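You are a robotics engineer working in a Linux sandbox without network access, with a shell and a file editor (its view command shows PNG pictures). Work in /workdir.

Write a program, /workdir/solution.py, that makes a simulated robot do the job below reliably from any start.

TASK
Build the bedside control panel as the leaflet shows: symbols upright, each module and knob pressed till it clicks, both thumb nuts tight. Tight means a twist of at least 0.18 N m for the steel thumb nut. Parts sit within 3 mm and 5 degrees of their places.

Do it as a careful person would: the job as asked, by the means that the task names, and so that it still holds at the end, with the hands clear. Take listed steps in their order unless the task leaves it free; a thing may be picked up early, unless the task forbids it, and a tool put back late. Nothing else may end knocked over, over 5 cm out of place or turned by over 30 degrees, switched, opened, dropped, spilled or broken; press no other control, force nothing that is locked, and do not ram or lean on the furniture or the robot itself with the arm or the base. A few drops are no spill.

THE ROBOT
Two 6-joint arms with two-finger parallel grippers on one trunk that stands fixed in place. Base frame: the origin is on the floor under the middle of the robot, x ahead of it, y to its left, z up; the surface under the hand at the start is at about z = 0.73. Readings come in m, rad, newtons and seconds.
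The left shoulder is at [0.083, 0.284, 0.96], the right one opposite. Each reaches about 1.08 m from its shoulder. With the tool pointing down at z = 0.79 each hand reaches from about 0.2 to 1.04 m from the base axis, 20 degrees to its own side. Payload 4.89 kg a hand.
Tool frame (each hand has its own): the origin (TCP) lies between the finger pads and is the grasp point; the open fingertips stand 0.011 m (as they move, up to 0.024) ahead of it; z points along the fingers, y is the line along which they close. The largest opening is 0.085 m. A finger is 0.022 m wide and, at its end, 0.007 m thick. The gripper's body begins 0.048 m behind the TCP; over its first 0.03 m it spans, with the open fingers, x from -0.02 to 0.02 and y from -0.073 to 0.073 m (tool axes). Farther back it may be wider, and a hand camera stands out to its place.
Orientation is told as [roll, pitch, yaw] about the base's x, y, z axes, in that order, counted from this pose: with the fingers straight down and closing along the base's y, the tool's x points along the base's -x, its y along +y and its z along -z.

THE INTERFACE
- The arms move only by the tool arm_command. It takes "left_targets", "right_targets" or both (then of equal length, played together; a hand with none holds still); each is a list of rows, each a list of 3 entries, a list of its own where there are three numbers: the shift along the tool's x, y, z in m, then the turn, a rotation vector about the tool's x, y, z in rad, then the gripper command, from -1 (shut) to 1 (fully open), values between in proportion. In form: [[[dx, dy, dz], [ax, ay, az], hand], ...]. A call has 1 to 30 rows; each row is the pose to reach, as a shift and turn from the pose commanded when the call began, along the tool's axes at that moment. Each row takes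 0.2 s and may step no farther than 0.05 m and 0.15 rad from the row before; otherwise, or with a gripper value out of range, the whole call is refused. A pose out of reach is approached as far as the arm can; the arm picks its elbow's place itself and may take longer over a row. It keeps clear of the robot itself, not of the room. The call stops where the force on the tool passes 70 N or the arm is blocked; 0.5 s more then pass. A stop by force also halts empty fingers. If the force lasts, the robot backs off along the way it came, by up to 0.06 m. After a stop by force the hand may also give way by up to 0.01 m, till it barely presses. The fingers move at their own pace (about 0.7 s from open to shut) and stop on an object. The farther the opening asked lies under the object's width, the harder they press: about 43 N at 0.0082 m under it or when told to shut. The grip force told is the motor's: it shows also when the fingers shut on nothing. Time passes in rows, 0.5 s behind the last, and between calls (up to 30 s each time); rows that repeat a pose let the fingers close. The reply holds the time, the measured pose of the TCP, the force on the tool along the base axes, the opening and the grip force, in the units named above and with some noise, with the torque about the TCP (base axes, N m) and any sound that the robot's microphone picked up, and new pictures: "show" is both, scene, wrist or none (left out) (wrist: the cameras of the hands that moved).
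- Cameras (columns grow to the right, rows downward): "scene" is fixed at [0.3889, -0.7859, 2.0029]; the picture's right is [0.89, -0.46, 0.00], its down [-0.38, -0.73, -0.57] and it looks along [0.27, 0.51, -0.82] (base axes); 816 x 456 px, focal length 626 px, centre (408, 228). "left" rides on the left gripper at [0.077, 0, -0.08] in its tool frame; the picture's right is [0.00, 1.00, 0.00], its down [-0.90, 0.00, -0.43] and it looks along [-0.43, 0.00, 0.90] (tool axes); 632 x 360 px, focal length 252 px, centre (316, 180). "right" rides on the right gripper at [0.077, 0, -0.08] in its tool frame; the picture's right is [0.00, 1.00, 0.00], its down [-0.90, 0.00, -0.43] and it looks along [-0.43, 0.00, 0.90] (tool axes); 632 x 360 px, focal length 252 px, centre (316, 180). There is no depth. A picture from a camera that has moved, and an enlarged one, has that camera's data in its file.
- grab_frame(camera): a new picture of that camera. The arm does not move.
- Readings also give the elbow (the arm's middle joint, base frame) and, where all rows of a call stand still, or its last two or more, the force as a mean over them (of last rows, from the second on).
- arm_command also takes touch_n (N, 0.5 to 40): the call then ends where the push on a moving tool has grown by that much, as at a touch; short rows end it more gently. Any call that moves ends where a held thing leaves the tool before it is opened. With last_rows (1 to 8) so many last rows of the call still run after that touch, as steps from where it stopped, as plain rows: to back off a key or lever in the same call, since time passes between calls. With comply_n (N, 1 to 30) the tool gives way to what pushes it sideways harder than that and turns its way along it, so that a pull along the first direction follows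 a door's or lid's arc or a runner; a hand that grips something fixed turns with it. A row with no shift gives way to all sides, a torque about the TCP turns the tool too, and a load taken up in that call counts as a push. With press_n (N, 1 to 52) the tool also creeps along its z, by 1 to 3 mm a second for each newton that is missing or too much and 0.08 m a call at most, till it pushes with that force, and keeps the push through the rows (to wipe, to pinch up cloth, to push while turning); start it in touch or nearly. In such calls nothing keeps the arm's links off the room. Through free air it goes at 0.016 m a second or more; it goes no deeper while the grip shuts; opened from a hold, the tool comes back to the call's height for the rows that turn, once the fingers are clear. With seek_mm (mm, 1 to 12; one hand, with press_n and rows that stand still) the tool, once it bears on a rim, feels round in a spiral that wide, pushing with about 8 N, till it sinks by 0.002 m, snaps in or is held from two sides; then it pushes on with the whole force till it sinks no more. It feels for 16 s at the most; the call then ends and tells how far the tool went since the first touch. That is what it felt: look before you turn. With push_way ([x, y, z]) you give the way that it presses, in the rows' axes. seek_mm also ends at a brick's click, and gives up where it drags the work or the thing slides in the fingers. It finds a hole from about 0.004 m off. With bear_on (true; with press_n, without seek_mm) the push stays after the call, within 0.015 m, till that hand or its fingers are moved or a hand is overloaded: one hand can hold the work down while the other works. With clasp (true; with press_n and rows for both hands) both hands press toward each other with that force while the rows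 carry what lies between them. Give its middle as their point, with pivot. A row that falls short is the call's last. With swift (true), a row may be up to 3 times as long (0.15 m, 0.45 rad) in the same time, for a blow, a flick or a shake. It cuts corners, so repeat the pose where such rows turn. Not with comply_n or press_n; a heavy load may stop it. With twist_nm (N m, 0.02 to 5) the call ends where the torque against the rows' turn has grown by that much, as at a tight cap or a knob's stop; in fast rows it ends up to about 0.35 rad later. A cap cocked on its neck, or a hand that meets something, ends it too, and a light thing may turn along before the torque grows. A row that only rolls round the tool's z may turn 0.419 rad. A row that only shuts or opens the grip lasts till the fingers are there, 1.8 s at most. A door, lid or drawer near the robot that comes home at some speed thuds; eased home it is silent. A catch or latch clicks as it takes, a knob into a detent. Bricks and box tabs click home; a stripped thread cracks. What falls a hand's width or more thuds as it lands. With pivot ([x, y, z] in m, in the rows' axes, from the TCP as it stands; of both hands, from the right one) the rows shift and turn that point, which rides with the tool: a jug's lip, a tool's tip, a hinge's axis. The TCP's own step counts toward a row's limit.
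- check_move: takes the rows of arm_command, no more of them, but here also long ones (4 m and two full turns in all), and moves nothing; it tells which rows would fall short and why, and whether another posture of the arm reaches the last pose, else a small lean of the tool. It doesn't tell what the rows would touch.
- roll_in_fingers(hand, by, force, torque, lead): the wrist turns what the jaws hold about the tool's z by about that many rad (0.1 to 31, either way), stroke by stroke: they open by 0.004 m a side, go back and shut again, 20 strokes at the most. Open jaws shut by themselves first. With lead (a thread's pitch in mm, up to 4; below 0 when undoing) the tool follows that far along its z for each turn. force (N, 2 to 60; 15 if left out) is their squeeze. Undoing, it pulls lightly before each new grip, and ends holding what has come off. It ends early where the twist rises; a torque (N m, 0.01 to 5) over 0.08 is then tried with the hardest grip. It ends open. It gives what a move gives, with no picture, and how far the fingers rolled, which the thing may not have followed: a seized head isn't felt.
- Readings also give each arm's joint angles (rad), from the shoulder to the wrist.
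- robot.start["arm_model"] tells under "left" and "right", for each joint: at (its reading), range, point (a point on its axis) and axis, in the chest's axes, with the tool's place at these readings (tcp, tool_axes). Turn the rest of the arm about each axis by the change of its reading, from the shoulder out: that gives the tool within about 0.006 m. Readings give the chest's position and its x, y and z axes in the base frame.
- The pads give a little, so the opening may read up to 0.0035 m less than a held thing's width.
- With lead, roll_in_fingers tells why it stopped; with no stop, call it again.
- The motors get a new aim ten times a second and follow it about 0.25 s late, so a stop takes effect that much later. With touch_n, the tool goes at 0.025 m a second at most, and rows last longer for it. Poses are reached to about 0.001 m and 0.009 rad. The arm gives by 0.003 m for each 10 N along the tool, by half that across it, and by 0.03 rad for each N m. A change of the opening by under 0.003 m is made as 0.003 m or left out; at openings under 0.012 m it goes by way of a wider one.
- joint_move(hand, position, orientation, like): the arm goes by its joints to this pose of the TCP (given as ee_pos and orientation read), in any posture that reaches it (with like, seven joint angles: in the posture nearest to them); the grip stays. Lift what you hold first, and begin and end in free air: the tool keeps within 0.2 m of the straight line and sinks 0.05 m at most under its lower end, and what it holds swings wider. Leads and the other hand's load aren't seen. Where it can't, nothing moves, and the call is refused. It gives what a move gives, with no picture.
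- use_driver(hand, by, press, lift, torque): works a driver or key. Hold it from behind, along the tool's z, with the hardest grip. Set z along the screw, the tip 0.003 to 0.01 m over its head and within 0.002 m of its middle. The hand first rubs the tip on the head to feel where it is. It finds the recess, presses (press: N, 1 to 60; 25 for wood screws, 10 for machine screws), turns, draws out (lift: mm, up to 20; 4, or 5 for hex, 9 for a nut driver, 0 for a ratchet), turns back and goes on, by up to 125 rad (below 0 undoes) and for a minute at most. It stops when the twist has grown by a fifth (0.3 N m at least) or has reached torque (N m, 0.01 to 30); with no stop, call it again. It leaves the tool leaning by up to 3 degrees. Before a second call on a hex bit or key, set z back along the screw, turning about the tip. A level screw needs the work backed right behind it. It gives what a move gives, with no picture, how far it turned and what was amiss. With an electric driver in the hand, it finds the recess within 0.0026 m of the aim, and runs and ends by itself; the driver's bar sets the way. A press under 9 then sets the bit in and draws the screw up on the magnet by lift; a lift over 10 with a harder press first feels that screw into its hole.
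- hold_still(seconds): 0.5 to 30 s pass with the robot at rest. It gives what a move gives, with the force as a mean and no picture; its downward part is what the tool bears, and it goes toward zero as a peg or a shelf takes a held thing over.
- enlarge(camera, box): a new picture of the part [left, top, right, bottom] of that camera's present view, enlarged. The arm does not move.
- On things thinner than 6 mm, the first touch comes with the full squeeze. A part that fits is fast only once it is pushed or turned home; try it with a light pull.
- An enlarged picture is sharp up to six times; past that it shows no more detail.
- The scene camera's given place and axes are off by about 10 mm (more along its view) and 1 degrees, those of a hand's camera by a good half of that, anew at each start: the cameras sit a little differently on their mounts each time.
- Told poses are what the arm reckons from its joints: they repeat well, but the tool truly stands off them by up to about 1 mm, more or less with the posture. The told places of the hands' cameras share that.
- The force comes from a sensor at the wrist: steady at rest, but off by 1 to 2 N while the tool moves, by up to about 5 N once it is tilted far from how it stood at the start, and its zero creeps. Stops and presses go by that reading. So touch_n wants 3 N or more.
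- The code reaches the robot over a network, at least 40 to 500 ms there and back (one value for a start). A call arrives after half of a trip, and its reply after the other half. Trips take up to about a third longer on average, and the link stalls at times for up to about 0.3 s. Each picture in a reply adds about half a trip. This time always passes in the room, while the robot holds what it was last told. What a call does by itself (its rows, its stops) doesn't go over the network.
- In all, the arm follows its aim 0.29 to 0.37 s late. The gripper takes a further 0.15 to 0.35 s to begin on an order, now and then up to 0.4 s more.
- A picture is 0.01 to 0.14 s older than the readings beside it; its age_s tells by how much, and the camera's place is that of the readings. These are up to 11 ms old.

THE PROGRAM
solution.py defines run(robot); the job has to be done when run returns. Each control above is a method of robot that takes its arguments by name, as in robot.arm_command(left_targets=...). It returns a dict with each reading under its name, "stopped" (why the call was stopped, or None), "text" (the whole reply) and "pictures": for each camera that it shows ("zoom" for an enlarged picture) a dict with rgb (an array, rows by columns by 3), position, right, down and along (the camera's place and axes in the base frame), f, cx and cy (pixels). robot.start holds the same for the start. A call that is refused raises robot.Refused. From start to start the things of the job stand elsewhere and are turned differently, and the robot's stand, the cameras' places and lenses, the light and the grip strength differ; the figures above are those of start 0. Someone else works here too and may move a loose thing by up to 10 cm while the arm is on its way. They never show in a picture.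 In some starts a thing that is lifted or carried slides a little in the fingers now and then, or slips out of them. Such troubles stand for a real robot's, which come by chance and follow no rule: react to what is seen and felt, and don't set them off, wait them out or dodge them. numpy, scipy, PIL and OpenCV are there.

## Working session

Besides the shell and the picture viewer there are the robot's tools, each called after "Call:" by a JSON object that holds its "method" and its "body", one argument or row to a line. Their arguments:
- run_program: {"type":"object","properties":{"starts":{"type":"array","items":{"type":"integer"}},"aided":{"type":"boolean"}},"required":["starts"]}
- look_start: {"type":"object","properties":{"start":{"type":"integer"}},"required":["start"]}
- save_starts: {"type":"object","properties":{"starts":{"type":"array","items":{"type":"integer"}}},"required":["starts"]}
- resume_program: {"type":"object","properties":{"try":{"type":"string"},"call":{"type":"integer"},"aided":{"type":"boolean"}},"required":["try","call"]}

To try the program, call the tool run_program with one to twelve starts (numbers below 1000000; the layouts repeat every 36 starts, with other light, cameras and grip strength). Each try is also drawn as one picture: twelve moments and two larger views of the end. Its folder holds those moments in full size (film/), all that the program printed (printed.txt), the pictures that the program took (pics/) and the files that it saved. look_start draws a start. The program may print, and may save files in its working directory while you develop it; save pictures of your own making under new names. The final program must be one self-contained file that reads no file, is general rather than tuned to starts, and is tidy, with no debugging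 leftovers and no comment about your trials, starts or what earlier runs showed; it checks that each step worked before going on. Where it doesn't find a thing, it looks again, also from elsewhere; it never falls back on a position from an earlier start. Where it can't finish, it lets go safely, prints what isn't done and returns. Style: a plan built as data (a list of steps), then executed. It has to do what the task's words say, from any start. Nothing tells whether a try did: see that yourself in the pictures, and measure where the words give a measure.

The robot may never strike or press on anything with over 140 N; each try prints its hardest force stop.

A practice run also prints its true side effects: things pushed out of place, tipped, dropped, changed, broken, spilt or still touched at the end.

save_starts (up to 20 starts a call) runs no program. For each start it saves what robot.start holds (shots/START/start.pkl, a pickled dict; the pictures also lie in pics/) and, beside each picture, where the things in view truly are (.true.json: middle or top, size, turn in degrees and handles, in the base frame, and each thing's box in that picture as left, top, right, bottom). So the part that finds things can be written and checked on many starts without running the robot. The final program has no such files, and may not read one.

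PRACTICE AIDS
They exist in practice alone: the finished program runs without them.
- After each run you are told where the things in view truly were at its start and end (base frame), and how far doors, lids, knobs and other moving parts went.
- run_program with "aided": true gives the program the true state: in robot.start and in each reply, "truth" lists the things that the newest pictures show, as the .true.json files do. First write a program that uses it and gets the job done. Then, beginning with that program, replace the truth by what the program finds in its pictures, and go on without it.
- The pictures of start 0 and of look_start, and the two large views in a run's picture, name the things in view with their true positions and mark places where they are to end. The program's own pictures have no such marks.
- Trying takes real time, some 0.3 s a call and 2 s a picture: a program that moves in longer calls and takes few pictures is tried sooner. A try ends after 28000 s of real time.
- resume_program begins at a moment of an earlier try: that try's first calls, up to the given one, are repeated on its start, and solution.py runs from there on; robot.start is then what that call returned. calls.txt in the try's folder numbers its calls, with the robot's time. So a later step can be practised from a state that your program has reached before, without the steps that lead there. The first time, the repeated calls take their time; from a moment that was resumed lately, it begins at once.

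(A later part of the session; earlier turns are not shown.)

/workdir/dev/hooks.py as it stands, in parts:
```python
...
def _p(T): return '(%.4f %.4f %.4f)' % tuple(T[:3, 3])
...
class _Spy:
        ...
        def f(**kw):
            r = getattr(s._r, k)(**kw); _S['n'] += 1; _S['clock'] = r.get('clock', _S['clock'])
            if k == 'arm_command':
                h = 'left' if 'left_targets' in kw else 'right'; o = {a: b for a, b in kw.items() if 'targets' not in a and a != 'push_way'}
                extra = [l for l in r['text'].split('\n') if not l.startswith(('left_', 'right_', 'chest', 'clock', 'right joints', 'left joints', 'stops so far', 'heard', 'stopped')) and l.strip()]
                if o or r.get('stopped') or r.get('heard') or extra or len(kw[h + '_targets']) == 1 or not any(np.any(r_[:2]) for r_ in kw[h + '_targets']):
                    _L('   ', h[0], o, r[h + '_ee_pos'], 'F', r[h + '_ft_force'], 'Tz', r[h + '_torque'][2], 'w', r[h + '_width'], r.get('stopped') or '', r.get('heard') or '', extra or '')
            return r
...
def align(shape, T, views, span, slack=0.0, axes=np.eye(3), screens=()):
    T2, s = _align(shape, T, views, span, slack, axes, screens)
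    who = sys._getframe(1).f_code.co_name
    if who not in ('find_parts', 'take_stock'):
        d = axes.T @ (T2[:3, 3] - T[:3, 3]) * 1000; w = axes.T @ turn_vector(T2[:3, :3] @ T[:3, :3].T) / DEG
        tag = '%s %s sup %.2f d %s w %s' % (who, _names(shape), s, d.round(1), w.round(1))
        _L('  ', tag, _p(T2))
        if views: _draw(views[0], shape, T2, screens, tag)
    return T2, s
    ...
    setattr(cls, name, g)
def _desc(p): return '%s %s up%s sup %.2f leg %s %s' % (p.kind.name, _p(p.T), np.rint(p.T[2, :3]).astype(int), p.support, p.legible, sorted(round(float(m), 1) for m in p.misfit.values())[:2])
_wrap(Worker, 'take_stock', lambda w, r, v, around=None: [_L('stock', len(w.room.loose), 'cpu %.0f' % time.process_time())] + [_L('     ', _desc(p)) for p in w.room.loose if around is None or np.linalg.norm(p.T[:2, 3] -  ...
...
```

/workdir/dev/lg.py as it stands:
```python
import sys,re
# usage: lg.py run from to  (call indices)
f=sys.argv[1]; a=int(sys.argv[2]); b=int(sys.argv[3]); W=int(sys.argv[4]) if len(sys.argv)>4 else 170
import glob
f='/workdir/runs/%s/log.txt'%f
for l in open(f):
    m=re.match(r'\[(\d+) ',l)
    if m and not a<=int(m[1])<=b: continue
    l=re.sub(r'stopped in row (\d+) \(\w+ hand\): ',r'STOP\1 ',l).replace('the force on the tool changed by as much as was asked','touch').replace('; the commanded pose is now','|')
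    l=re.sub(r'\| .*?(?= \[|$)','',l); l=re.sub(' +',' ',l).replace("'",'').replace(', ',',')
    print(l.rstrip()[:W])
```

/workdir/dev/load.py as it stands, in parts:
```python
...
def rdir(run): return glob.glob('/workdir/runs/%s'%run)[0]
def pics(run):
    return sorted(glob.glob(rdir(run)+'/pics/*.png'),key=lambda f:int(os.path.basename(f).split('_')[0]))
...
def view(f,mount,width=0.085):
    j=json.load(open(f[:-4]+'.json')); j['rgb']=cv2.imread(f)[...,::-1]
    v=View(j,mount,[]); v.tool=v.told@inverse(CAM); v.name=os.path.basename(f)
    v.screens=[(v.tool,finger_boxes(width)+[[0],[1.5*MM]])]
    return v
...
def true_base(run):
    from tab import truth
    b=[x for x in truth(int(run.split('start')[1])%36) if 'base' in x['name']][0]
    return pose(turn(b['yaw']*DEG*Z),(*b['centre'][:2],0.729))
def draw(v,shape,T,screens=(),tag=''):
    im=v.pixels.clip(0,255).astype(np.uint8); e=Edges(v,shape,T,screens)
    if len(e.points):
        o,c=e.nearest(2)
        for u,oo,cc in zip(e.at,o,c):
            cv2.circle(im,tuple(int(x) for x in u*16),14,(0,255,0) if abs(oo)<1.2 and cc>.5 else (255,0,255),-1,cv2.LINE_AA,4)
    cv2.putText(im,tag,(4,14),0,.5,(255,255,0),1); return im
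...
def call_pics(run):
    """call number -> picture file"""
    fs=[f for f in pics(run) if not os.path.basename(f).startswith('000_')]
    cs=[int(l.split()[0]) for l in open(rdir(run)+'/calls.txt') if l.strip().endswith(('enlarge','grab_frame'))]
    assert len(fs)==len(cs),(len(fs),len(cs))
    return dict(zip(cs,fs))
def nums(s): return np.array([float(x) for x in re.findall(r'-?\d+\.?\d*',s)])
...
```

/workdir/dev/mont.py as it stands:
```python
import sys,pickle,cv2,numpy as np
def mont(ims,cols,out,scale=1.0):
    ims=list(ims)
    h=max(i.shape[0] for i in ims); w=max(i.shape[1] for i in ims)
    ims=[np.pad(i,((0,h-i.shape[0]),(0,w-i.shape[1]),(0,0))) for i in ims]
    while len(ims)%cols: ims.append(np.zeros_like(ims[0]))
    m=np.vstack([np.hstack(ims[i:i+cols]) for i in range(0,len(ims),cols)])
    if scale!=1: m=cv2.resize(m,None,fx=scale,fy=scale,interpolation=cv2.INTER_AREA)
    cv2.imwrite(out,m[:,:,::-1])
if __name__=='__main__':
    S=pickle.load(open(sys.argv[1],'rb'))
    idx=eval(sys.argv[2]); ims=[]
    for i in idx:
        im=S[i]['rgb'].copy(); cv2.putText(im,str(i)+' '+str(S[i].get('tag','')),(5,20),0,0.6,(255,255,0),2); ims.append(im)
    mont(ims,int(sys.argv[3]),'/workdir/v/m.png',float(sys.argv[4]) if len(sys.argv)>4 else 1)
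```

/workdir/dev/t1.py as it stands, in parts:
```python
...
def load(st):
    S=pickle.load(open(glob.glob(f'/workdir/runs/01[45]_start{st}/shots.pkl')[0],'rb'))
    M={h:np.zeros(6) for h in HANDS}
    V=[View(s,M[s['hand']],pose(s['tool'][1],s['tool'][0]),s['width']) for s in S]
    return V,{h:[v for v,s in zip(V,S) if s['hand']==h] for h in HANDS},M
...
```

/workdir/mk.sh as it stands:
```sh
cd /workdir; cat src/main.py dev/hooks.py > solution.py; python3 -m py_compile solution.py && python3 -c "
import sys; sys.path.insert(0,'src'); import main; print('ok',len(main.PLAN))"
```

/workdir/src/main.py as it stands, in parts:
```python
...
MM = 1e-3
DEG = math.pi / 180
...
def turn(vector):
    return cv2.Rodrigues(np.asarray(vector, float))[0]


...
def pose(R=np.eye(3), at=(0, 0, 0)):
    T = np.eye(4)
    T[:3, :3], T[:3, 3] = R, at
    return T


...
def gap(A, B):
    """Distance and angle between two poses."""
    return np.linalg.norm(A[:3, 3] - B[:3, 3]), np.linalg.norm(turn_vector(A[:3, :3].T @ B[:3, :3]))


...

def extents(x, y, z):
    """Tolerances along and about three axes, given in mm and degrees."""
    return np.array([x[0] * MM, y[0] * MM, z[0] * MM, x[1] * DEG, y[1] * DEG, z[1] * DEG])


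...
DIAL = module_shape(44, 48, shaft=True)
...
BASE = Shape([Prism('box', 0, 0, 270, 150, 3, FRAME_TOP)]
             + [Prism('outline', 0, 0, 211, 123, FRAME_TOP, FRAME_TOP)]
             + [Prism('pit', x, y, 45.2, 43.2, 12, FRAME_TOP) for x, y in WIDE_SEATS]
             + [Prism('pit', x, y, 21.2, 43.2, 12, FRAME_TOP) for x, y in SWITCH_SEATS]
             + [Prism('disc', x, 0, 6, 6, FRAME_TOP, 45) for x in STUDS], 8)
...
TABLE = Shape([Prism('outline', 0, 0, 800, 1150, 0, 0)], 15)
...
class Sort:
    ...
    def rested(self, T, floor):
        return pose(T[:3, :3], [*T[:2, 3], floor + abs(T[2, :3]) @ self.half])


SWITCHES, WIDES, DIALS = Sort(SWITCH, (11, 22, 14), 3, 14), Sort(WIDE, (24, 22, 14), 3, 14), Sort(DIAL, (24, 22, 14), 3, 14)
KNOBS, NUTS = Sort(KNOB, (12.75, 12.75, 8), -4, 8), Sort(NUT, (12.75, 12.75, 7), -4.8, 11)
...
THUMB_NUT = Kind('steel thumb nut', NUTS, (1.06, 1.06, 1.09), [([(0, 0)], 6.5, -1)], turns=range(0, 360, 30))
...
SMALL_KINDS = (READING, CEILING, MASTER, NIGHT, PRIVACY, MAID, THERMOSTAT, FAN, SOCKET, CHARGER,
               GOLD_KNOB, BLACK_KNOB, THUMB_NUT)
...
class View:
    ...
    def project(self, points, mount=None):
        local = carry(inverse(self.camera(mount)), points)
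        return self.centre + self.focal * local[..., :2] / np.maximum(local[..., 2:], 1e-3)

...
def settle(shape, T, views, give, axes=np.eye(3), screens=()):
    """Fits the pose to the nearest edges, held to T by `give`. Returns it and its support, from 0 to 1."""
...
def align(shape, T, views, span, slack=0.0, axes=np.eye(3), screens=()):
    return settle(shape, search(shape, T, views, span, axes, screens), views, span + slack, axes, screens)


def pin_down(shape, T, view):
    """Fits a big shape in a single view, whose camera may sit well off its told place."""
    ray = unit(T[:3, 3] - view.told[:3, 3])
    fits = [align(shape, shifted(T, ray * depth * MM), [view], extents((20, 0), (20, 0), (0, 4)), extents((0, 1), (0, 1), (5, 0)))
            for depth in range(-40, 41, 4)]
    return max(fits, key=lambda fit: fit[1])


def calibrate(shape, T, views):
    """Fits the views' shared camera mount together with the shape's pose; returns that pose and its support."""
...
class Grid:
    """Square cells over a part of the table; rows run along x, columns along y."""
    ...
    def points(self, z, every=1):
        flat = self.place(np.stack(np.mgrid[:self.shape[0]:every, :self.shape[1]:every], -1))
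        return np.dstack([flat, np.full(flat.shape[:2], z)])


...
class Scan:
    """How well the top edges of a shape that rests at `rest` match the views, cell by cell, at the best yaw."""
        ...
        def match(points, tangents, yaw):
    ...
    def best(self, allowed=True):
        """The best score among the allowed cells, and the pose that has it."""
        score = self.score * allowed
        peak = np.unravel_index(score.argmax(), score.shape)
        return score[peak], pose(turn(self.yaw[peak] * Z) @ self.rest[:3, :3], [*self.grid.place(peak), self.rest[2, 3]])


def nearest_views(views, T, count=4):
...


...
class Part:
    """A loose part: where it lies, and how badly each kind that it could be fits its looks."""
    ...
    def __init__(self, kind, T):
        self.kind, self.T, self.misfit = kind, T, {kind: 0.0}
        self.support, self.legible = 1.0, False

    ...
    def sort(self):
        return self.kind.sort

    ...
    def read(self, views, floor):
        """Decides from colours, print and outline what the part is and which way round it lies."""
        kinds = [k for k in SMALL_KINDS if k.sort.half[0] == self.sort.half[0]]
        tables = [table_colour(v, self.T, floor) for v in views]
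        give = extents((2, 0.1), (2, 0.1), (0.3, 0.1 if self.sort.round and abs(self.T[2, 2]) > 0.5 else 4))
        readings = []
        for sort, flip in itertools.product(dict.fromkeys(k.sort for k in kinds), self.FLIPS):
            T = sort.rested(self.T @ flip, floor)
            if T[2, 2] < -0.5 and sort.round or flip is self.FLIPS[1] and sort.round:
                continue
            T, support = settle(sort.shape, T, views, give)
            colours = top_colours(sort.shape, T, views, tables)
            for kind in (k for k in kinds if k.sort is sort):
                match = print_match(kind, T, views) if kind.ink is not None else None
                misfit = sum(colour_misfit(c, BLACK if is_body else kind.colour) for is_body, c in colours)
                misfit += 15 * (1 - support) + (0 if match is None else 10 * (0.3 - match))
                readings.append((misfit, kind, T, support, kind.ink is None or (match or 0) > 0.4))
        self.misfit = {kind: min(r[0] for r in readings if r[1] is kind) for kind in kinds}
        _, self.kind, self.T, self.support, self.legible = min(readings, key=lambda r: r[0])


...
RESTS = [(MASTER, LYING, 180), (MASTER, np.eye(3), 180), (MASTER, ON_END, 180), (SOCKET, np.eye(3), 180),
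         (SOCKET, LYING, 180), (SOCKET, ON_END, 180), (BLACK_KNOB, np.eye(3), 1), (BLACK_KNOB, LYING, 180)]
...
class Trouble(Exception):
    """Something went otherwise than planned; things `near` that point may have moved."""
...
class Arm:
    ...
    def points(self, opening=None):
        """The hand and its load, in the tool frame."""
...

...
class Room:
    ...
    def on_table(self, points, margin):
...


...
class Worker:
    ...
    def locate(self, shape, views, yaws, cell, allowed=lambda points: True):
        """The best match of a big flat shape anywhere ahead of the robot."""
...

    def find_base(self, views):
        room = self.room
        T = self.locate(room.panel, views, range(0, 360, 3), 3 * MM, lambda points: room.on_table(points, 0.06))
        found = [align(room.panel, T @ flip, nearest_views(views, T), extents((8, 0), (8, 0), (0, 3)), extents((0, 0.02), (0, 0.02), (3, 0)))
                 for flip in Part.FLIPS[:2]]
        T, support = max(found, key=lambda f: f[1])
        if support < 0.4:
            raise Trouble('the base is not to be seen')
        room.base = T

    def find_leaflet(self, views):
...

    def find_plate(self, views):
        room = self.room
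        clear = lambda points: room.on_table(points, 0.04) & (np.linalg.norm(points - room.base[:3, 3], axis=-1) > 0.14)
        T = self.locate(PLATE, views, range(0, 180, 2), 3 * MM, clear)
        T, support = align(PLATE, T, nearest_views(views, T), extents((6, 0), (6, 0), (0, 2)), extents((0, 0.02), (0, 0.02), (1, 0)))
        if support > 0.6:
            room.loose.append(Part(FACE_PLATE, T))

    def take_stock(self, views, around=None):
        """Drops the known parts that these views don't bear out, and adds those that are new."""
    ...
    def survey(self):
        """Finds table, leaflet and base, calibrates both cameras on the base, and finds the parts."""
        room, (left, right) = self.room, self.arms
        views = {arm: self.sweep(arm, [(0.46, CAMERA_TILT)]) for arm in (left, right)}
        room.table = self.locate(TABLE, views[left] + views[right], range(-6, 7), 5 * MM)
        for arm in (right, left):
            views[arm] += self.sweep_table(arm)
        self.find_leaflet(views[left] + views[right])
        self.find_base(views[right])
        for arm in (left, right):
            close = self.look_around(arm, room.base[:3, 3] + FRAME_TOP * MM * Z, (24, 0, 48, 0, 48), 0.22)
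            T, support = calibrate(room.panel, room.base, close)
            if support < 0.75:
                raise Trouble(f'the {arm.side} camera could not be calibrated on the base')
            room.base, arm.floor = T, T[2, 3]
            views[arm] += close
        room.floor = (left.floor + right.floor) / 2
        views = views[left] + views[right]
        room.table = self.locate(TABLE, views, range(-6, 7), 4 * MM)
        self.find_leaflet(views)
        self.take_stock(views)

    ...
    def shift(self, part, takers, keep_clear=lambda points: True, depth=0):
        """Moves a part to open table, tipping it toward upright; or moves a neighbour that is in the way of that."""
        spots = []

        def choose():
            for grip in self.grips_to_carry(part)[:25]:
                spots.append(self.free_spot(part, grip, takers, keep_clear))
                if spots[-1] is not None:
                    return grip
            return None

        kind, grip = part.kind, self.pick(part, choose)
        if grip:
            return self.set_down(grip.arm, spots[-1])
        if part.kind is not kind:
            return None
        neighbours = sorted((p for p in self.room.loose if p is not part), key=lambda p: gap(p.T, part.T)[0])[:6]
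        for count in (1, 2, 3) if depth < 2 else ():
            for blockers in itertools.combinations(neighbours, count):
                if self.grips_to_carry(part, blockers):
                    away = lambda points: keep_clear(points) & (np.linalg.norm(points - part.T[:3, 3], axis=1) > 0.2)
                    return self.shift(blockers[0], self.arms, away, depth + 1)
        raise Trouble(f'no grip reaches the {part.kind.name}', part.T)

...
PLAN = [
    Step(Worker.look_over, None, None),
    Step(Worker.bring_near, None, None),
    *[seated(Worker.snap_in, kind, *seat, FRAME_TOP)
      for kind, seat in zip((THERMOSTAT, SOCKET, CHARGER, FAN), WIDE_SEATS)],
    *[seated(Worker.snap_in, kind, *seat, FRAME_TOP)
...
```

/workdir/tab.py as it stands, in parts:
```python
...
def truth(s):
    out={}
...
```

View /workdir/v/m.png

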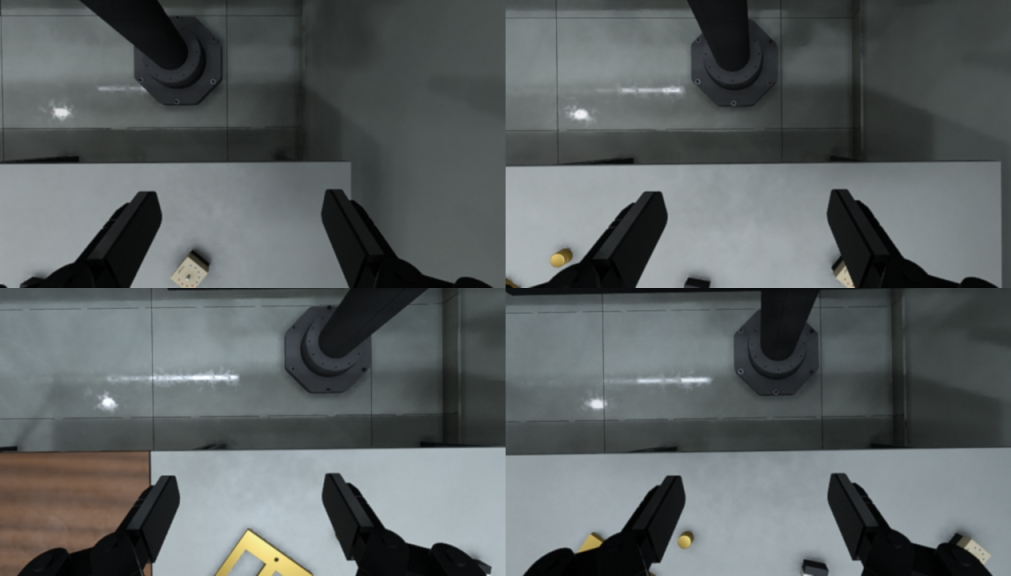

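```bash
cd /workdir; cat tab.py; python -c "
from tab import truth
for t in truth(5): print(t['name'],t['centre'],t.get('size'),t['yaw'])
"; cat dev/wall.py; ls shots | wc -l; ls shots/5 shots/5/pics; cat shots/5/pics/*scene*.true.json | head -30
```

```text
import json, numpy as np, pickle
def truth(s):
    out={}
    for c in ('scene','left','right'):
        for t in json.load(open(f'shots/{s}/pics/000_{c}.true.json'))['things']:
            out[(t['name'],tuple(t['centre']))]=t
    return list(out.values())
if __name__=='__main__':
    allp={}
    for s in range(36):
        T=truth(s)
        d=pickle.load(open(f'shots/{s}/start.pkl','rb'))
        b=[t for t in T if 'base' in t['name']]
        p=[t for t in T if 'plate' in t['name']]
        print(s,len(T),'base',[(t['centre'],t['yaw']) for t in b],'plate',[(t['centre'][:2],t['yaw'],t['tilt']) for t in p],'tilts',''.join(str(int(t['tilt']//90)) for t in T if 'switch' in t['name']),''.join(str(int(t['tilt']//90)) for t in T if 'module' in t['name']),''.join(str(int(t['tilt']//90)) for t in T if 'knob' in t['name']), 'cam',np.round(d['pictures']['scene']['position'],2), d['pictures']['left']['f'], d['pictures']['right']['f'], d['chest position'][2])
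        for t in T: allp.setdefault(t['name'],[]).append(t['centre'])
    for k,v in allp.items():
        v=np.array(v); print(k,len(v),v.min(0),v.max(0))
bedside panel base [0.87, -0.023, 0.752] [0.27, 0.15, 0.045] -172.0
face plate [0.759, -0.43, 0.743] [0.27, 0.15, 0.026] -36.0
reading lamp switch [0.68, -0.001, 0.741] [0.022, 0.044, 0.028] 168.0
ceiling light switch [0.759, 0.104, 0.741] [0.022, 0.044, 0.028] -101.0
master switch [0.749, 0.246, 0.741] [0.022, 0.044, 0.028] -62.0
night light switch [0.893, 0.271, 0.741] [0.022, 0.044, 0.028] -36.0
privacy switch [1.045, 0.348, 0.741] [0.022, 0.044, 0.028] -177.0
maid call switch [0.829, 0.442, 0.741] [0.022, 0.044, 0.028] 28.0
ceiling light switch [0.827, 0.3, 0.744] [0.022, 0.044, 0.028] -80.0
reading lamp switch [0.935, 0.359, 0.741] [0.022, 0.044, 0.028] -112.0
thermostat module [0.648, 0.27, 0.748] [0.048, 0.044, 0.037] -40.0
thermostat knob [0.62, -0.235, 0.738] [0.026, 0.026, 0.016] 57.0
socket module [0.984, 0.195, 0.744] [0.048, 0.044, 0.028] 34.0
charger module [1.005, 0.424, 0.744] [0.048, 0.044, 0.028] 111.0
fan speed module [0.863, 0.19, 0.748] [0.048, 0.044, 0.037] -164.0
fan speed knob [0.824, -0.205, 0.738] [0.026, 0.026, 0.016] 15.0
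from fit0 import *
from mont import mont
S=pickle.load(open(f'/workdir/runs/014_start0/shots.pkl','rb'))
L=[s for s in S if s['hand']=='left']
ims=[]
for s in (L[0],L[3],L[4]):
    v=View(s); im=(255*(v.rgb/255.)**.7).astype(np.uint8)
    for y,c in ((0.6,(255,0,0)),(0.7,(0,255,0)),(0.8,(0,0,255))):
        for x in np.arange(0,1.5,.1):
            u=v.proj(np.array([x,y,0.]),np.zeros(6)); cv2.circle(im,(int(u[0]),int(u[1])),2,c,-1)
    ims.append(im)
# leaflet plane from feature matches
sift=cv2.SIFT_create(contrastThreshold=0.02)
for st in (0,1,5,26):
    S=pickle.load(open(f'/workdir/runs/014_start{st}/shots.pkl','rb'))
    R=[View(s) for s in S if s['hand']=='right']; a,b=R[3],R[4]
    ka,da=sift.detectAndCompute(a.rgb,None); kb,db=sift.detectAndCompute(b.rgb,None); X=[]
    for m,n in cv2.BFMatcher().knnMatch(da,db,2):
        if m.distance<.8*n.distance:
            r1=a.A@np.r_[(np.array(ka[m.queryIdx].pt)+.5-a.c)/a.f,1]; r2=b.A@np.r_[(np.array(kb[m.trainIdx].pt)+.5-b.c)/b.f,1]
            t,res,_,_=np.linalg.lstsq(np.c_[r1,-r2],b.p-a.p,rcond=None)
            if res[0]<4e-6: X.append(a.p+t[0]*r1)
    X=np.array(X); X=X[(X[:,2]>.76)&(X[:,0]>.95)&(X[:,0]<1.3)]; print(st,len(X),np.round(X[np.argsort(X[:,2])][::max(1,len(X)//5)],3).tolist())
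ims.append(R[4].rgb)
mont(ims,2,'/workdir/v/m.png')
36
shots/5:
pics
start.pkl

shots/5/pics:
000_left.json
000_left.png
000_left.true.json
000_right.json
000_right.png
000_right.true.json
000_scene.json
000_scene.png
000_scene.true.json
{"time_s": 0.0, "things": [{"name": "bedside panel base", "centre": [0.87, -0.023, 0.752], "size": [0.27, 0.15, 0.045], "yaw": -172.0, "tilt": 0, "foot_top_z": [0.73, 0.775], "box": [337, 107, 440, 256]}, {"name": "face plate", "centre": [0.759, -0.43, 0.743], "size": [0.27, 0.15, 0.026], "yaw": -36.0, "tilt": 0, "foot_top_z": [0.73, 0.756], "box": [531, 147, 666, 285]}, {"name": "reading lamp switch", "centre": [0.68, -0.001, 0.741], "size": [0.022, 0.044, 0.028], "yaw": 168.0, "tilt": 90, "foot_top_z": [0.73, 0.752], "box": [370, 269, 395, 287]}, {"name": "ceiling light switch", "centre": [0.759, 0.104, 0.741], "size": [0.022, 0.044, 0.028], "yaw": -101.0, "tilt": 90, "foot_top_z": [0.73, 0.752], "box": [316, 228, 335, 253]}, {"name": "master switch", "centre": [0.749, 0.246, 0.741], "size": [0.022, 0.044, 0.028], "yaw": -62.0, "tilt": 90, "foot_top_z": [0.73, 0.752], "box": [239, 237, 265, 265]}, {"name": "night light switch", "centre": [0.893, 0.271, 0.741], "size": [0.022, 0.044, 0.028], "yaw": -36.0, "tilt": 90, "foot_top_z": [0.73, 0.752], "box": [222, 166, 251, 191]}, {"name": "privacy switch", "centre": [1.045, 0.348, 0.741], "size": [0.022, 0.044, 0.028], "yaw": -177.0, "tilt": 90, "foot_top_z": [0.73, 0.752], "box": [183, 97, 209, 117]}, {"name": "maid call switch", "centre": [0.829, 0.442, 0.741], "size": [0.022, 0.044, 0.028], "yaw": 28.0, "tilt": 90, "foot_top_z": [0.73, 0.752], "box": [134, 204, 165, 229]}, {"name": "ceiling light switch", "centre": [0.827, 0.3, 0.744], "size": [0.022, 0.044, 0.028], "yaw": -80.0, "tilt":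 0, "foot_top_z": [0.73, 0.758], "box": [213, 199, 232, 225]}, {"name": "reading lamp switch", "centre": [0.935, 0.359, 0.741], "size": [0.022, 0.044, 0.028], "yaw": -112.0, "tilt": 90, "foot_top_z": [0.73, 0.752], "box": [179, 147, 204, 174]}, {"name": "thermostat module", "centre": [0.648, 0.27, 0.748], "size": [0.048, 0.044, 0.037], "yaw": -40.0, "tilt": 0, "foot_top_z": [0.73, 0.767], "box": [222, 287, 258, 322]}, {"name": "thermostat knob", "centre": [0.62, -0.235, 0.738], "size": [0.026, 0.026, 0.016], "yaw": 57.0, "tilt": 0, "foot_top_z": [0.73, 0.746], "box": [500, 294, 514, 308]}, {"name": "socket module", "centre": [0.984, 0.195, 0.744], "size": [0.048, 0.044, 0.028], "yaw": 34.0, "tilt": 0, "foot_top_z": [0.73, 0.758], "box": [257, 114, 290, 148]}, {"name": "charger module", "centre": [1.005, 0.424, 0.744], "size": [0.048, 0.044, 0.028], "yaw": 111.0, "tilt": 0, "foot_top_z": [0.73, 0.758], "box": [140, 112, 174, 144]}, {"name": "fan speed module", "centre": [0.863, 0.19, 0.748], "size": [0.048, 0.044, 0.037], "yaw": -164.0, "tilt": 0, "foot_top_z": [0.73, 0.767], "box": [263, 174, 294, 206]}, {"name": "fan speed knob", "centre": [0.824, -0.205, 0.738], "size": [0.026, 0.026, 0.016], "yaw": 15.0, "tilt": 0, "foot_top_z": [0.73, 0.746], "box": [475, 191, 489, 205]}]}
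```

```bash
cd /workdir; cat > dev/t12.py <<'E'
import sys; sys.path.insert(0,'/workdir/dev')
from load import *
import pickle
class R: pass
R.start=pickle.load(open('/workdir/shots/5/start.pkl','rb'))
for run in sorted(os.path.basename(d) for d in glob.glob('/workdir/runs/021*')+glob.glob('/workdir/runs/017*')+glob.glob('/workdir/runs/015*')):
    fs=[f for f in pics(run) if '000_' not in f and 'zoom' not in f and 'scene' not in f][:16]
    if len(fs)<4: continue
    m={'left':np.zeros(6),'right':np.zeros(6)}
    vs=[view(f,m[f.split('_')[-1][:-4]]) for f in fs]
    w=Worker(R)
    out=[]
    for cell in (5,8,12):
        T=w.locate(TABLE,vs[:4],range(-6,7),cell*MM); out.append((*T[:2,3].round(3),round(math.degrees(math.atan2(T[1,0],T[0,0])))))
    T=w.locate(TABLE,vs,range(-6,7),8*MM); out.append((*T[:2,3].round(3),round(math.degrees(math.atan2(T[1,0],T[0,0])))))
    print(run,len(fs),vs[0].tool[:3,3].round(2),[tuple(map(float,o)) for o in out],true_base(run)[:2,3])
E
python dev/t12.py
```

```text
015_start38 12 [ 0.44 -0.07  1.  ] [(0.76, -0.065, 0.0), (0.758, -0.062, 0.0), (0.822, -0.066, -1.0), (0.758, -0.054, 0.0)] [ 0.605 -0.001]
015_start40 12 [ 0.44 -0.07  1.  ] [(0.505, -0.075, 0.0), (0.51, -0.078, 0.0), (0.834, -0.078, 0.0), (0.71, -0.07, 1.0)] [ 0.565 -0.102]
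015_start43 12 [ 0.44 -0.07  1.  ] [(0.815, -0.07, 0.0), (0.814, -0.07, 0.0), (0.81, -0.066, 0.0), (0.806, -0.07, 0.0)] [ 0.659 -0.102]
015_start44 12 [ 0.44 -0.07  1.  ] [(0.805, -0.07, 0.0), (0.806, -0.07, 0.0), (0.81, -0.078, 0.0), (0.806, -0.07, 0.0)] [0.624 0.02 ]
015_start49 12 [ 0.44 -0.07  1.  ] [(0.42, -0.06, -2.0), (0.422, -0.054, -3.0), (0.438, -0.054, -5.0), (0.606, -0.062, 1.0)] [ 0.629 -0.081]
015_start50 12 [ 0.44 -0.07  1.  ] [(0.39, -0.065, 0.0), (0.406, -0.062, -1.0), (0.402, -0.066, -2.0), (0.606, -0.062, 0.0)] [ 0.534 -0.025]
015_start53 12 [ 0.44 -0.07  1.  ] [(0.76, -0.07, 0.0), (0.758, -0.07, 0.0), (0.81, -0.066, 0.0), (0.758, -0.07, 0.0)] [ 0.732 -0.067]
015_start54 12 [ 0.44 -0.07  1.  ] [(0.415, -0.075, 0.0), (0.398, -0.078, 1.0), (0.87, -0.078, -1.0), (0.614, -0.078, 0.0)] [ 0.563 -0.084]
015_start57 12 [ 0.44 -0.07  1.  ] [(0.415, -0.06, 0.0), (0.414, -0.062, 0.0), (0.414, -0.054, 0.0), (0.606, -0.062, 0.0)] [ 0.534 -0.058]
015_start59 12 [ 0.44 -0.07  1.  ] [(0.495, 0.04, 0.0), (0.494, 0.034, 2.0), (0.834, 0.042, 1.0), (0.83, 0.034, 1.0)] [0.679 0.017]
015_start65 12 [ 0.44 -0.07  1.  ] [(0.76, 0.03, 0.0), (0.758, 0.034, 0.0), (0.822, 0.03, 0.0), (0.758, 0.034, 0.0)] [0.571 0.004]
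015_start68 12 [ 0.44 -0.07  1.  ] [(0.765, -0.065, 0.0), (0.766, -0.07, 0.0), (0.534, -0.066, 1.0), (0.766, -0.07, 0.0)] [ 0.781 -0.121]
017_start0 16 [0.46 0.37 1.  ] [(0.815, -0.07, 0.0), (0.814, -0.07, 0.0), (0.81, -0.078, 0.0), (0.814, -0.07, 0.0)] [ 0.675 -0.075]
017_start22 16 [0.46 0.37 1.  ] [(0.71, -0.07, 0.0), (0.71, -0.07, 0.0), (0.702, -0.078, -1.0), (0.71, -0.07, 0.0)] [ 0.682 -0.068]
021_start1 16 [0.46 0.37 1.  ] [(0.86, 0.04, 0.0), (0.854, 0.034, 0.0), (0.858, 0.03, 0.0), (0.854, 0.026, 0.0)] [0.867 0.001]
021_start16 16 [0.46 0.37 1.  ] [(0.81, -0.065, 0.0), (0.814, -0.062, 0.0), (0.81, -0.066, -1.0), (0.806, -0.062, 0.0)] [ 0.64  -0.066]
021_start2 16 [0.46 0.37 1.  ] [(0.765, -0.07, 0.0), (0.766, -0.07, 0.0), (0.762, -0.078, -1.0), (0.766, -0.07, 0.0)] [ 0.605 -0.001]
021_start22 16 [0.46 0.37 1.  ] [(0.71, -0.07, 0.0), (0.71, -0.07, 0.0), (0.702, -0.078, -1.0), (0.71, -0.07, 0.0)] [ 0.682 -0.068]
021_start26 16 [0.46 0.37 1.  ] [(0.86, -0.57, 0.0), (0.862, -0.03, 0.0), (0.834, -0.582, -4.0), (0.854, -0.022, 0.0)] [ 0.723 -0.077]
021_start32 16 [0.46 0.37 1.  ] [(0.76, -0.055, 1.0), (0.758, -0.062, 0.0), (0.762, -0.066, -1.0), (0.758, -0.062, 0.0)] [ 0.781 -0.121]
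021_start35 16 [0.46 0.37 1.  ] [(0.815, -0.07, 0.0), (0.814, -0.07, 0.0), (0.81, -0.066, 0.0), (0.814, -0.07, 0.0)] [ 0.768 -0.074]
021_start5 10 [0.46 0.37 1.  ] [(0.86, -0.345, 0.0), (0.862, -0.022, 1.0), (0.858, -0.354, -1.0), (0.854, -0.014, 0.0)] [ 0.87  -0.023]
```

```bash
cd /workdir; grep -n -E "stock|TROUBLE|STEP" runs/021_start35/log.txt | head -50 | cut -c1-150; python dev/lg.py 021_start35 0 62 | tail -20
```

```text
1:[0 0] STEP look_over None cpu 0 mem 107
9:[58 101] stock 14 cpu 21
24:[58 101] STEP bring_near None cpu 21 mem 225
25:[58 101] STEP snap_in thermostat module cpu 21 mem 225
56:[86 176] STEP snap_in socket module cpu 21 mem 225
91:[116 238] STEP snap_in charger module cpu 22 mem 225
92:[142 274] stock 14 cpu 29
125:[159 314] STEP snap_in fan speed module cpu 30 mem 225
126:[184 348] stock 13 cpu 36
140:[184 348] TROUBLE the fan speed module is not to be seen None
141:[210 390] stock 13 cpu 43
155:[210 390] TROUBLE the fan speed module is not to be seen None
156:[236 432] stock 13 cpu 50
170:[236 432] TROUBLE the fan speed module is not to be seen None
171:[262 473] stock 13 cpu 56
185:[262 473] TROUBLE the fan speed module is not to be seen None
186:[288 514] stock 13 cpu 63
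200:[288 514] TROUBLE the fan speed module is not to be seen None
201:[314 556] stock 13 cpu 70
215:[314 556] TROUBLE the fan speed module is not to be seen None
216:[340 599] stock 13 cpu 77
230:[340 599] TROUBLE the fan speed module is not to be seen None
231:[366 642] stock 12 cpu 85
244:[366 642] TROUBLE the fan speed module is not to be seen None
245:[392 687] stock 14 cpu 90
261:[394 695] TROUBLE the fan speed module is no longer where it was (0.9618 -0.0842 0.7433)
262:[400 711] stock 14 cpu 91
274:[407 730] TROUBLE the fan speed module is not to be made out in the fingers None
289:[418 750] TROUBLE the fan speed module is not to be made out in the fingers None
293:[420 753] TROUBLE the fan speed module is not to be made out in the fingers None
321:[442 790] STEP snap_in reading lamp switch cpu 93 mem 225
351:[467 840] STEP snap_in ceiling light switch cpu 93 mem 225
375:[487 882] TROUBLE the ceiling light switch is not to be made out in the fingers None
402:[511 930] STEP snap_in master switch cpu 95 mem 225
424:[530 974] TROUBLE the master switch is not to be made out in the fingers None
443:[547 1005] TROUBLE the master switch is not to be made out in the fingers None
463:[563 1032] TROUBLE the master switch is not to be made out in the fingers None
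483:[579 1059] TROUBLE the master switch is not to be made out in the fingers None
503:[595 1086] TROUBLE the master switch is not to be made out in the fingers None
523:[611 1112] TROUBLE the master switch is not to be made out in the fingers None
543:[627 1138] TROUBLE the master switch is not to be made out in the fingers None
562:[643 1166] TROUBLE the master switch is not to be made out in the fingers None
581:[659 1193] TROUBLE the master switch is not to be made out in the fingers None
600:[675 1220] TROUBLE the master switch is not to be made out in the fingers None
620:[691 1246] TROUBLE the master switch is not to be made out in the fingers None
640:[707 1273] TROUBLE the master switch is not to be made out in the fingers None
641:[707 1273] TROUBLE the work ends None
[58 101] face plate (0.7640 -0.4383 0.7306) up[0 0 1] sup 1.00 leg False [0.0]
[58 101] thermostat module (0.7700 0.2596 0.7428) up[0 0 1] sup 0.78 leg True [-0.0,8.2]
[58 101] socket module (1.0512 0.2314 0.7431) up[0 0 1] sup 0.73 leg True [0.1,8.0]
[58 101] fan speed knob (0.7791 -0.2495 0.7364) up[0 0 1] sup 0.85 leg True [3.5,16.0]
[58 101] reading lamp switch (0.6327 0.2307 0.7407) up[1 0 0] sup 0.90 leg False [2.0,5.6]
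[58 101] maid call switch (0.7774 0.1355 0.7406) up[1 0 0] sup 0.73 leg True [5.0,14.0]
[58 101] thermostat knob (0.9623 -0.1730 0.7366) up[0 0 1] sup 0.62 leg True [8.7,17.4]
[58 101] ceiling light switch (0.9156 0.3929 0.7397) up[1 0 0] sup 0.78 leg False [4.0,7.7]
[58 101] steel thumb nut (0.8340 -0.2779 0.7362) up[0 0 1] sup 0.65 leg True [3.0,9.5]
[58 101] night light switch (0.5579 0.2952 0.7401) up[1 0 0] sup 0.65 leg False [6.0,13.1]
[58 101] reading lamp switch (0.8659 0.2875 0.7397) up[1 0 0] sup 0.79 leg False [3.7,7.6]
[58 101] ceiling light switch (0.7157 0.0605 0.7386) up[-1 0 0] sup 0.67 leg False [9.4,14.6]
[58 101] fan speed module (0.9577 -0.0846 0.7426) up[0 0 1] sup 0.65 leg True [0.9,12.0]
[58 101] master switch (0.9383 0.1684 0.7404) up[1 0 0] sup 0.71 leg False [5.7,10.7]
[58 101] STEP bring_near None cpu 21 mem 225
[58 101] STEP snap_in thermostat module cpu 21 mem 225
[61 123] inspect DIAL sup 0.74 d [-0.5 -1. -0.4] w [-0. 0. 0.9] (0.7695 0.2587 0.7426)
[61 123] read True thermostat module (0.7695 0.2587 0.7426) up[0 0 1] sup 0.74 leg True [3.9,9.5]
[62 128] l {touch_n: 6} [0.77,0.2586,0.7584] F [-0.3,0.0,0.5] Tz 0.02 w 0.0544
[62 128] lower from [ 0.3 -1. -60.9] short -0.2 off [ 0.5 -0.1] 0.4 deg
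```

```bash
cd /workdir; cat > dev/t13.py <<'E'
import sys; sys.path.insert(0,'/workdir/dev')
from load import *
from tab import truth
run='021_start35'; cp=call_pics(run)
mounts={}
for l in open(rdir(run)+'/log.txt'):
    m=re.match(r'\[(\d+) \d+\] +calibrate.*\[(.*)\]',l)
    if m: mounts[cp[int(m[1])].split('_')[-1][:-4]]=nums(m[2])/1000; last=int(m[1])
vs=[view(f,mounts[f.split('_')[-1][:-4]]) for n,f in cp.items() if n<=last]
t=[t for t in truth(35) if t['name']=='fan speed module'][0]; print(t)
T=DIALS.rested(pose(turn(t['yaw']*DEG*Z),t['centre']),0.73)
ims=[]
for v in nearest_views(vs,T,8):
    T2,s=align(DIAL,T,[v],extents((3,0),(3,0),(0,4)))
    u=v.project(T[:3,3]).astype(int); im=np.pad(draw(v,DIAL,T2),((60,60),(60,60),(0,0)))[u[1]:u[1]+120,u[0]:u[0]+120]
    im0=np.pad(v.pixels.astype(np.uint8),((60,60),(60,60),(0,0)))[u[1]:u[1]+120,u[0]:u[0]+120]
    ims.append(cv2.resize(np.hstack([im0,im]),None,fx=2,fy=2)); print(v.name,round(s,2),np.linalg.norm(v.told[:3,3]-T[:3,3]).round(2),((T2-T)[:3,3]*1000).round(1))
mont(ims,2,'/workdir/v/m.png',1)
E
python dev/t13.py
```

```text
{'name': 'fan speed module', 'centre': [0.957, -0.085, 0.748], 'size': [0.048, 0.044, 0.037], 'yaw': -162.0, 'tilt': 0, 'foot_top_z': [0.73, 0.767]}
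051_left.png 0.79 0.25 [0.3 1.2 0. ]
063_right.png 0.84 0.3 [-1.4  0.9  0. ]
070_right.png 0.77 0.3 [-3.6  1.4  0. ]
047_left.png 0.78 0.3 [-0.2  0.5  0. ]
072_right.png 0.83 0.34 [-1.3  1.6  0. ]
056_left.png 0.67 0.35 [-0.6  1.2  0. ]
060_right.png 0.86 0.35 [2.5 1.6 0. ]
026_right.png 0.7 0.35 [ 1.3 -1.1  0. ]
```

View /workdir/v/m.png

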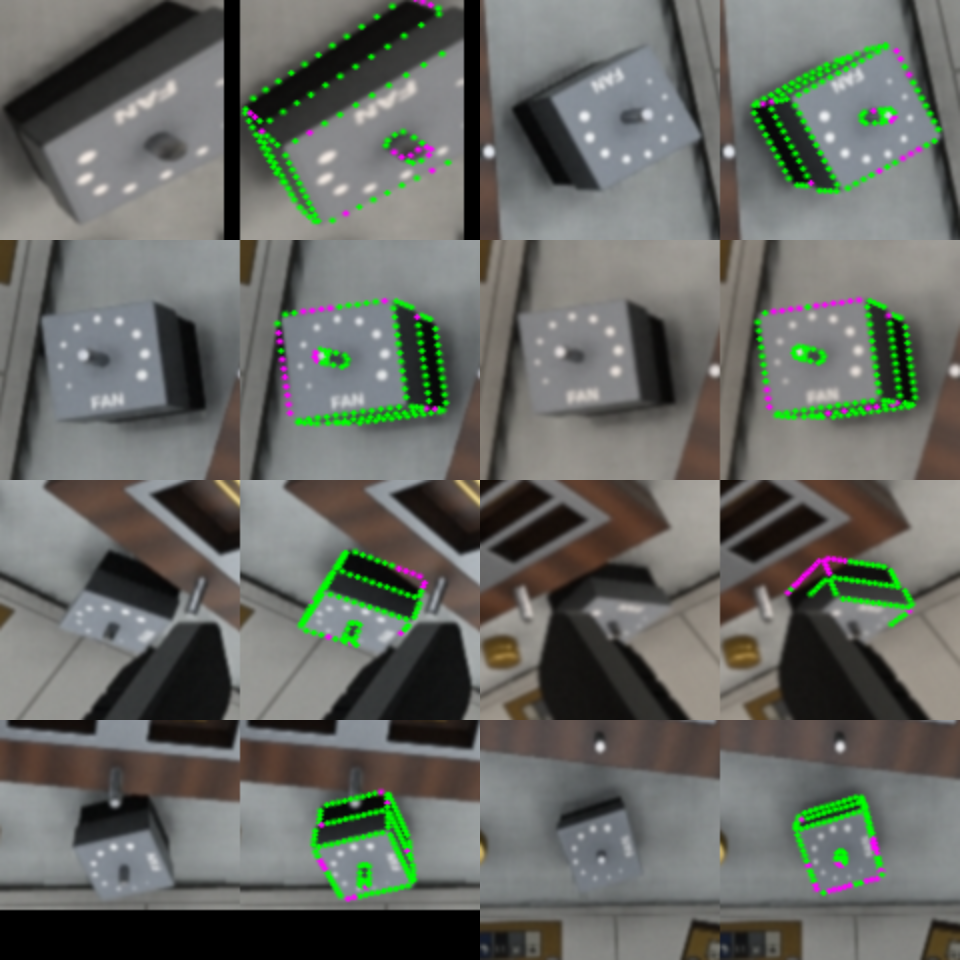

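```bash
cd /workdir; python - <<'E'
import re
s=open('src/main.py').read()
def rep(a,b,n=1):
    global s
    assert s.count(a)==n,(a,s.count(a))
    s=s.replace(a,b)
rep('''        T = self.locate(room.panel, views, range(0, 360, 3), 3 * MM, lambda points: room.on_table(points, 0.06))
        found = [align(room.panel, T @ flip, nearest_views(views, T), extents((8, 0), (8, 0), (0, 3)), extents((0, 0.02), (0, 0.02), (3, 0)))
                 for flip in Part.FLIPS[:2]]
        T, support = max(found, key=lambda f: f[1])
        if support < 0.4:
            raise Trouble('the base is not to be seen')
        room.base = T
''','''        tried = []
        for _ in range(3):
            T = self.locate(room.panel, views, range(0, 360, 3), 3 * MM, lambda points: room.on_table(points, 0.06) & apart(points, tried, 0.04))
            near = nearest_views(views, T, 3)
            supports = [np.mean([pin_down(room.panel, T @ flip, view)[1] for view in near] or 0) for flip in Part.FLIPS[:2]]
            if max(supports) > 0.62:
                room.base = T @ Part.FLIPS[np.argmax(supports)]
                return
            tried.append(T)
        raise Trouble('the base is not to be seen')

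    def find_table(self, views):
        ahead = lambda points: (abs(points[..., :2] - [0.75, 0]) < [0.25, 0.16]).all(-1)
        self.room.table = self.locate(TABLE, views, range(-6, 7), 7 * MM, ahead)
''')
rep('''        room.table = self.locate(TABLE, views[left] + views[right], range(-6, 7), 5 * MM)
''','''        self.find_table(views[left] + views[right])
''')
rep('''        room.table = self.locate(TABLE, views, range(-6, 7), 4 * MM)
''','''        self.find_table(views)
''')
rep('''        room, (left, right) = self.room, self.arms
        views = {arm''','''        room, (left, right) = self.room, self.arms
        room.table = room.leaflet = room.base = None
        left.mount[:] = right.mount[:] = 0
        views = {arm''')
rep('''def extents(x, y, z):''','''def apart(points, poses, distance):
    """Which points lie at least this far from all the poses, seen from above."""
    return np.all([np.linalg.norm(points[..., :2] - T[:2, 3], axis=-1) > distance for T in poses], 0)


def extents(x, y, z):''')
rep('''room.on_table(points, 0.04) & (np.linalg.norm(points - room.base[:3, 3], axis=-1) > 0.14)''','''room.on_table(points, 0.04) & apart(points, [room.base], 0.14)''')
rep('''keep_clear(points) & (np.linalg.norm(points - part.T[:3, 3], axis=1) > 0.2)''','''keep_clear(points) & apart(points, [part.T], 0.2)''')
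rep("self.support, self.legible = 1.0, False","self.support = 1.0")
rep("readings.append((misfit, kind, T, support, kind.ink is None or (match or 0) > 0.4))","readings.append((misfit, kind, T, support))")
rep("_, self.kind, self.T, self.support, self.legible = min","_, self.kind, self.T, self.support = min")
open('src/main.py','w').write(s)
h=open('dev/hooks.py').read()
h=h.replace("sup %.2f leg %s %s' % (p.kind.name, _p(p.T), np.rint(p.T[2, :3]).astype(int), p.support, p.legible,","sup %.2f %s' % (p.kind.name, _p(p.T), np.rint(p.T[2, :3]).astype(int), p.support,")
h=h.replace("if who not in ('find_parts', 'take_stock'):","if who not in ('find_parts', 'take_stock', '<listcomp>', 'pin_down'):")
open('dev/hooks.py','w').write(h)
E
cat > dev/sv.py <<'E'
"""offline replay of the survey"""
import sys; sys.path.insert(0,'/workdir/dev')
from load import *
import pickle, main
from tab import truth
from multiprocessing import Pool
class R: pass
R.start=pickle.load(open('/workdir/shots/5/start.pkl','rb'))
def prepared(run,fresh=False):
    cp=call_pics(run); cal=[]
    for l in open(rdir(run)+'/log.txt'):
        m=re.match(r'\[(\d+) \d+\] +calibrate (\d+)',l)
        if m: cal.append((int(m[1]),int(m[2])))
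    cal=cal[:2]
    w=Worker(R); w.todo=list(PLAN); arms={a.side:a for a in w.arms}
    vs={n:view(f,arms[f.split('_')[-1][:-4]].mount) for n,f in cp.items() if n<=cal[1][0]}
    ns=sorted(vs); views=[vs[n] for n in ns]; room=w.room
    cache='/workdir/dev/cache_%s.pkl'%run
    if os.path.exists(cache) and not fresh:
        ml,mr,fl,room.table,room.leaflet,room.base,info=pickle.load(open(cache,'rb'))
        arms['left'].mount[:]=ml; arms['right'].mount[:]=mr; room.floor=np.mean(fl); arms['left'].floor,arms['right'].floor=fl
        return w,views,info
    close=[[vs[n] for n in ns if n<=c][-k:] for c,k in cal]
    first=[v for v in views if not any(v in c for c in close)]
    w.find_table(first[:4]); w.find_leaflet(first)
    w.find_base([v for v in first if 'right' in v.name]); info=[]
    for a,c in zip(w.arms,close):
        T,s=calibrate(room.panel,room.base,c); room.base,a.floor=T,T[2,3]
        info.append('%.2f/%.2f'%(s,settle(BASE,T@Part.FLIPS[1],c,extents((1,.1),(1,.1),(1,.5)))[1]))
    room.floor=np.mean([a.floor for a in w.arms]); w.find_table(views); w.find_leaflet(views)
    pickle.dump((w.arms[0].mount,w.arms[1].mount,[a.floor for a in w.arms],room.table,room.leaflet,room.base,info),open(cache,'wb'))
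    return w,views,info
def job(run):
    cv2.setNumThreads(1)
    w,views,info=prepared(run,'-f' in sys.argv); room=w.room
    import time; t0=time.process_time()
    w.take_stock(views)
    tr=[t for t in truth(int(run.split('start')[1])%36) if 'base' not in t['name']]
    out='%s cal %s base err %s found %d cpu %.0f minsup %.2f maxmis %.1f'%(run,info,np.round([gap(room.base,true_base(run))[0]*1000,gap(room.base,true_base(run))[1]/DEG],1),len(room.loose),time.process_time()-t0,min(p.support for p in room.loose),max(p.misfit[p.kind] for p in room.loose))
    left=list(room.loose)
    for t in tr:
        p=min(left,key=lambda p:np.linalg.norm(p.T[:2,3]-t['centre'][:2])); d=np.linalg.norm(p.T[:2,3]-t['centre'][:2])
        if d>0.012: out+='\n    MISSED %s %s tilt %s'%(t['name'],t['centre'],t['tilt']); continue
        left.remove(p)
        if p.kind.name!=t['name'] or abs(math.degrees(math.acos(np.clip(p.T[2,2],-1,1)))-t['tilt'])>20 or d>0.004: out+='\n    WRONG %s tilt %s as %s up %s d %.0f'%(t['name'],t['tilt'],p.kind.name,np.rint(p.T[2,:3]),d*1000)
    nuts=[p for p in left if p.kind is THUMB_NUT]
    if len(nuts)!=2: out+='\n    NUTS %d'%len(nuts)
    for p in left:
        if p not in nuts: out+='\n    EXTRA %s %s sup %.2f mis %.1f'%(p.kind.name,p.T[:3,3].round(3),p.support,p.misfit[p.kind])
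    return out
if __name__=='__main__':
    runs=sorted(os.path.basename(d) for a in sys.argv[1:] if a[0]!='-' for d in glob.glob('/workdir/runs/'+a))
    with Pool(4) as P:
        for o in P.imap(job,runs): print(o,flush=True)
E
nproc; export OMP_NUM_THREADS=1 OPENBLAS_NUM_THREADS=1; time python dev/sv.py '017*' 021_start1 '021_start2' 021_start22 '021_start3*'
```

```text
2
017_start0 cal ['0.93/0.86', '0.96/0.89'] base err [0.9 0.3] found 17 cpu 13 minsup 0.80 maxmis 8.3
017_start22 cal ['0.93/0.85', '0.92/0.83'] base err [1.2 0.3] found 16 cpu 15 minsup 0.66 maxmis 11.4
    MISSED charger module [0.57, 0.224, 0.744] tilt 0
021_start1 cal ['0.96/0.87', '0.94/0.85'] base err [0.7 0.4] found 17 cpu 14 minsup 0.80 maxmis 10.6
021_start2 cal ['0.92/0.83', '0.92/0.81'] base err [1.  0.6] found 16 cpu 13 minsup 0.72 maxmis 6.0
    NUTS 1
021_start22 cal ['0.94/0.86', '0.92/0.84'] base err [1.2 0.5] found 15 cpu 15 minsup 0.71 maxmis 6.9
    MISSED master switch [0.745, 0.229, 0.741] tilt 90
    MISSED charger module [0.57, 0.224, 0.744] tilt 0
021_start32 cal ['0.95/0.86', '0.95/0.86'] base err [0.6 0.3] found 16 cpu 16 minsup 0.68 maxmis 6.2
    WRONG face plate tilt 0 as face plate up [-0.  0.  1.] d 5
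    MISSED night light switch [0.609, 0.057, 0.741] tilt 90
    WRONG charger module tilt 0 as charger module up [ 0. -0.  1.] d 5
021_start35 cal ['0.94/0.84', '0.93/0.84'] base err [1.5 0.2] found 16 cpu 13 minsup 0.62 maxmis 12.4
    NUTS 1
real	1m33.628s
user	3m0.500s
sys	0m2.820s
```

```bash
cd /workdir; cat > dev/t14.py <<'E'
from sv import *
ims=[]
for run,name in [('021_start22','charger module'),('021_start22','master switch'),('021_start32','night light switch'),('021_start32','charger module')]:
    w,views,info=prepared(run); room=w.room
    t=[t for t in truth(int(run.split('start')[1])%36) if t['name']==name][0]
    kind=[k for k in SMALL_KINDS if k.name==name][0]
    grid=Grid(np.array(t['centre'][:2])-.05,np.array(t['centre'][:2])+.05,1.8*MM)
    scans = [Scan(k.sort.shape, k.sort.rested(pose(R), room.floor), range(0, yaws, 10), views, grid) for k, R, yaws in RESTS]
    near=np.linalg.norm(grid.points(0)[...,:2]-t['centre'][:2],axis=-1)<0.012
    print(run,name,[round(float(s.best(near)[0]),2) for s in scans])
    s=scans[0] if t['tilt'] else scans[3]; T=s.best(near)[1]; nv=nearest_views(views,T)
    T,sup=align(s.shape,T,nv,extents((3,0),(3,0),(0,8))); p=Part(kind,T); p.read(nv,room.floor)
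    print('   ',sup,p.kind.name,p.support,p.misfit[p.kind],(p.T[:3,3]-t['centre'])*1000)
    for v in nv:
        u=v.project(T[:3,3]).astype(int); im=np.pad(draw(v,p.shape,p.T),((60,60),(60,60),(0,0)))[u[1]:u[1]+120,u[0]:u[0]+120]
        ims.append(cv2.resize(im,None,fx=2,fy=2))
mont(ims,4,'/workdir/v/m.png',1)
E
cd dev; ln -sfn ../shots shots; python t14.py
```

```text
021_start22 charger module [0.34, 0.31, 0.15, 0.6, 0.26, 0.26, 0.22, 0.0]
    0.7758977648348716 charger module 0.8276431565115481 -2.295130958120501 [-1.29835638 -1.15939558 -0.593323  ]
021_start22 master switch [0.5, 0.42, 0.07, 0.36, 0.08, 0.07, 0.23, 0.0]
    0.5370497428625074 master switch 0.5701547341036001 12.868007692757008 [-1.41899801 -0.53771554 -0.63966409]
021_start32 night light switch [0.57, 0.51, 0.08, 0.26, 0.22, 0.24, 0.23, 0.0]
    0.543316088078397 night light switch 0.5603826223929484 7.78236291763953 [1.15818269 0.28473358 0.11415382]
021_start32 charger module [0.36, 0.42, 0.34, 0.59, 0.35, 0.33, 0.25, 0.0]
    0.7021098955357632 charger module 0.7078813373483189 3.4691588179303516 [ 2.94139027 -4.34081872 -0.51266251]
```

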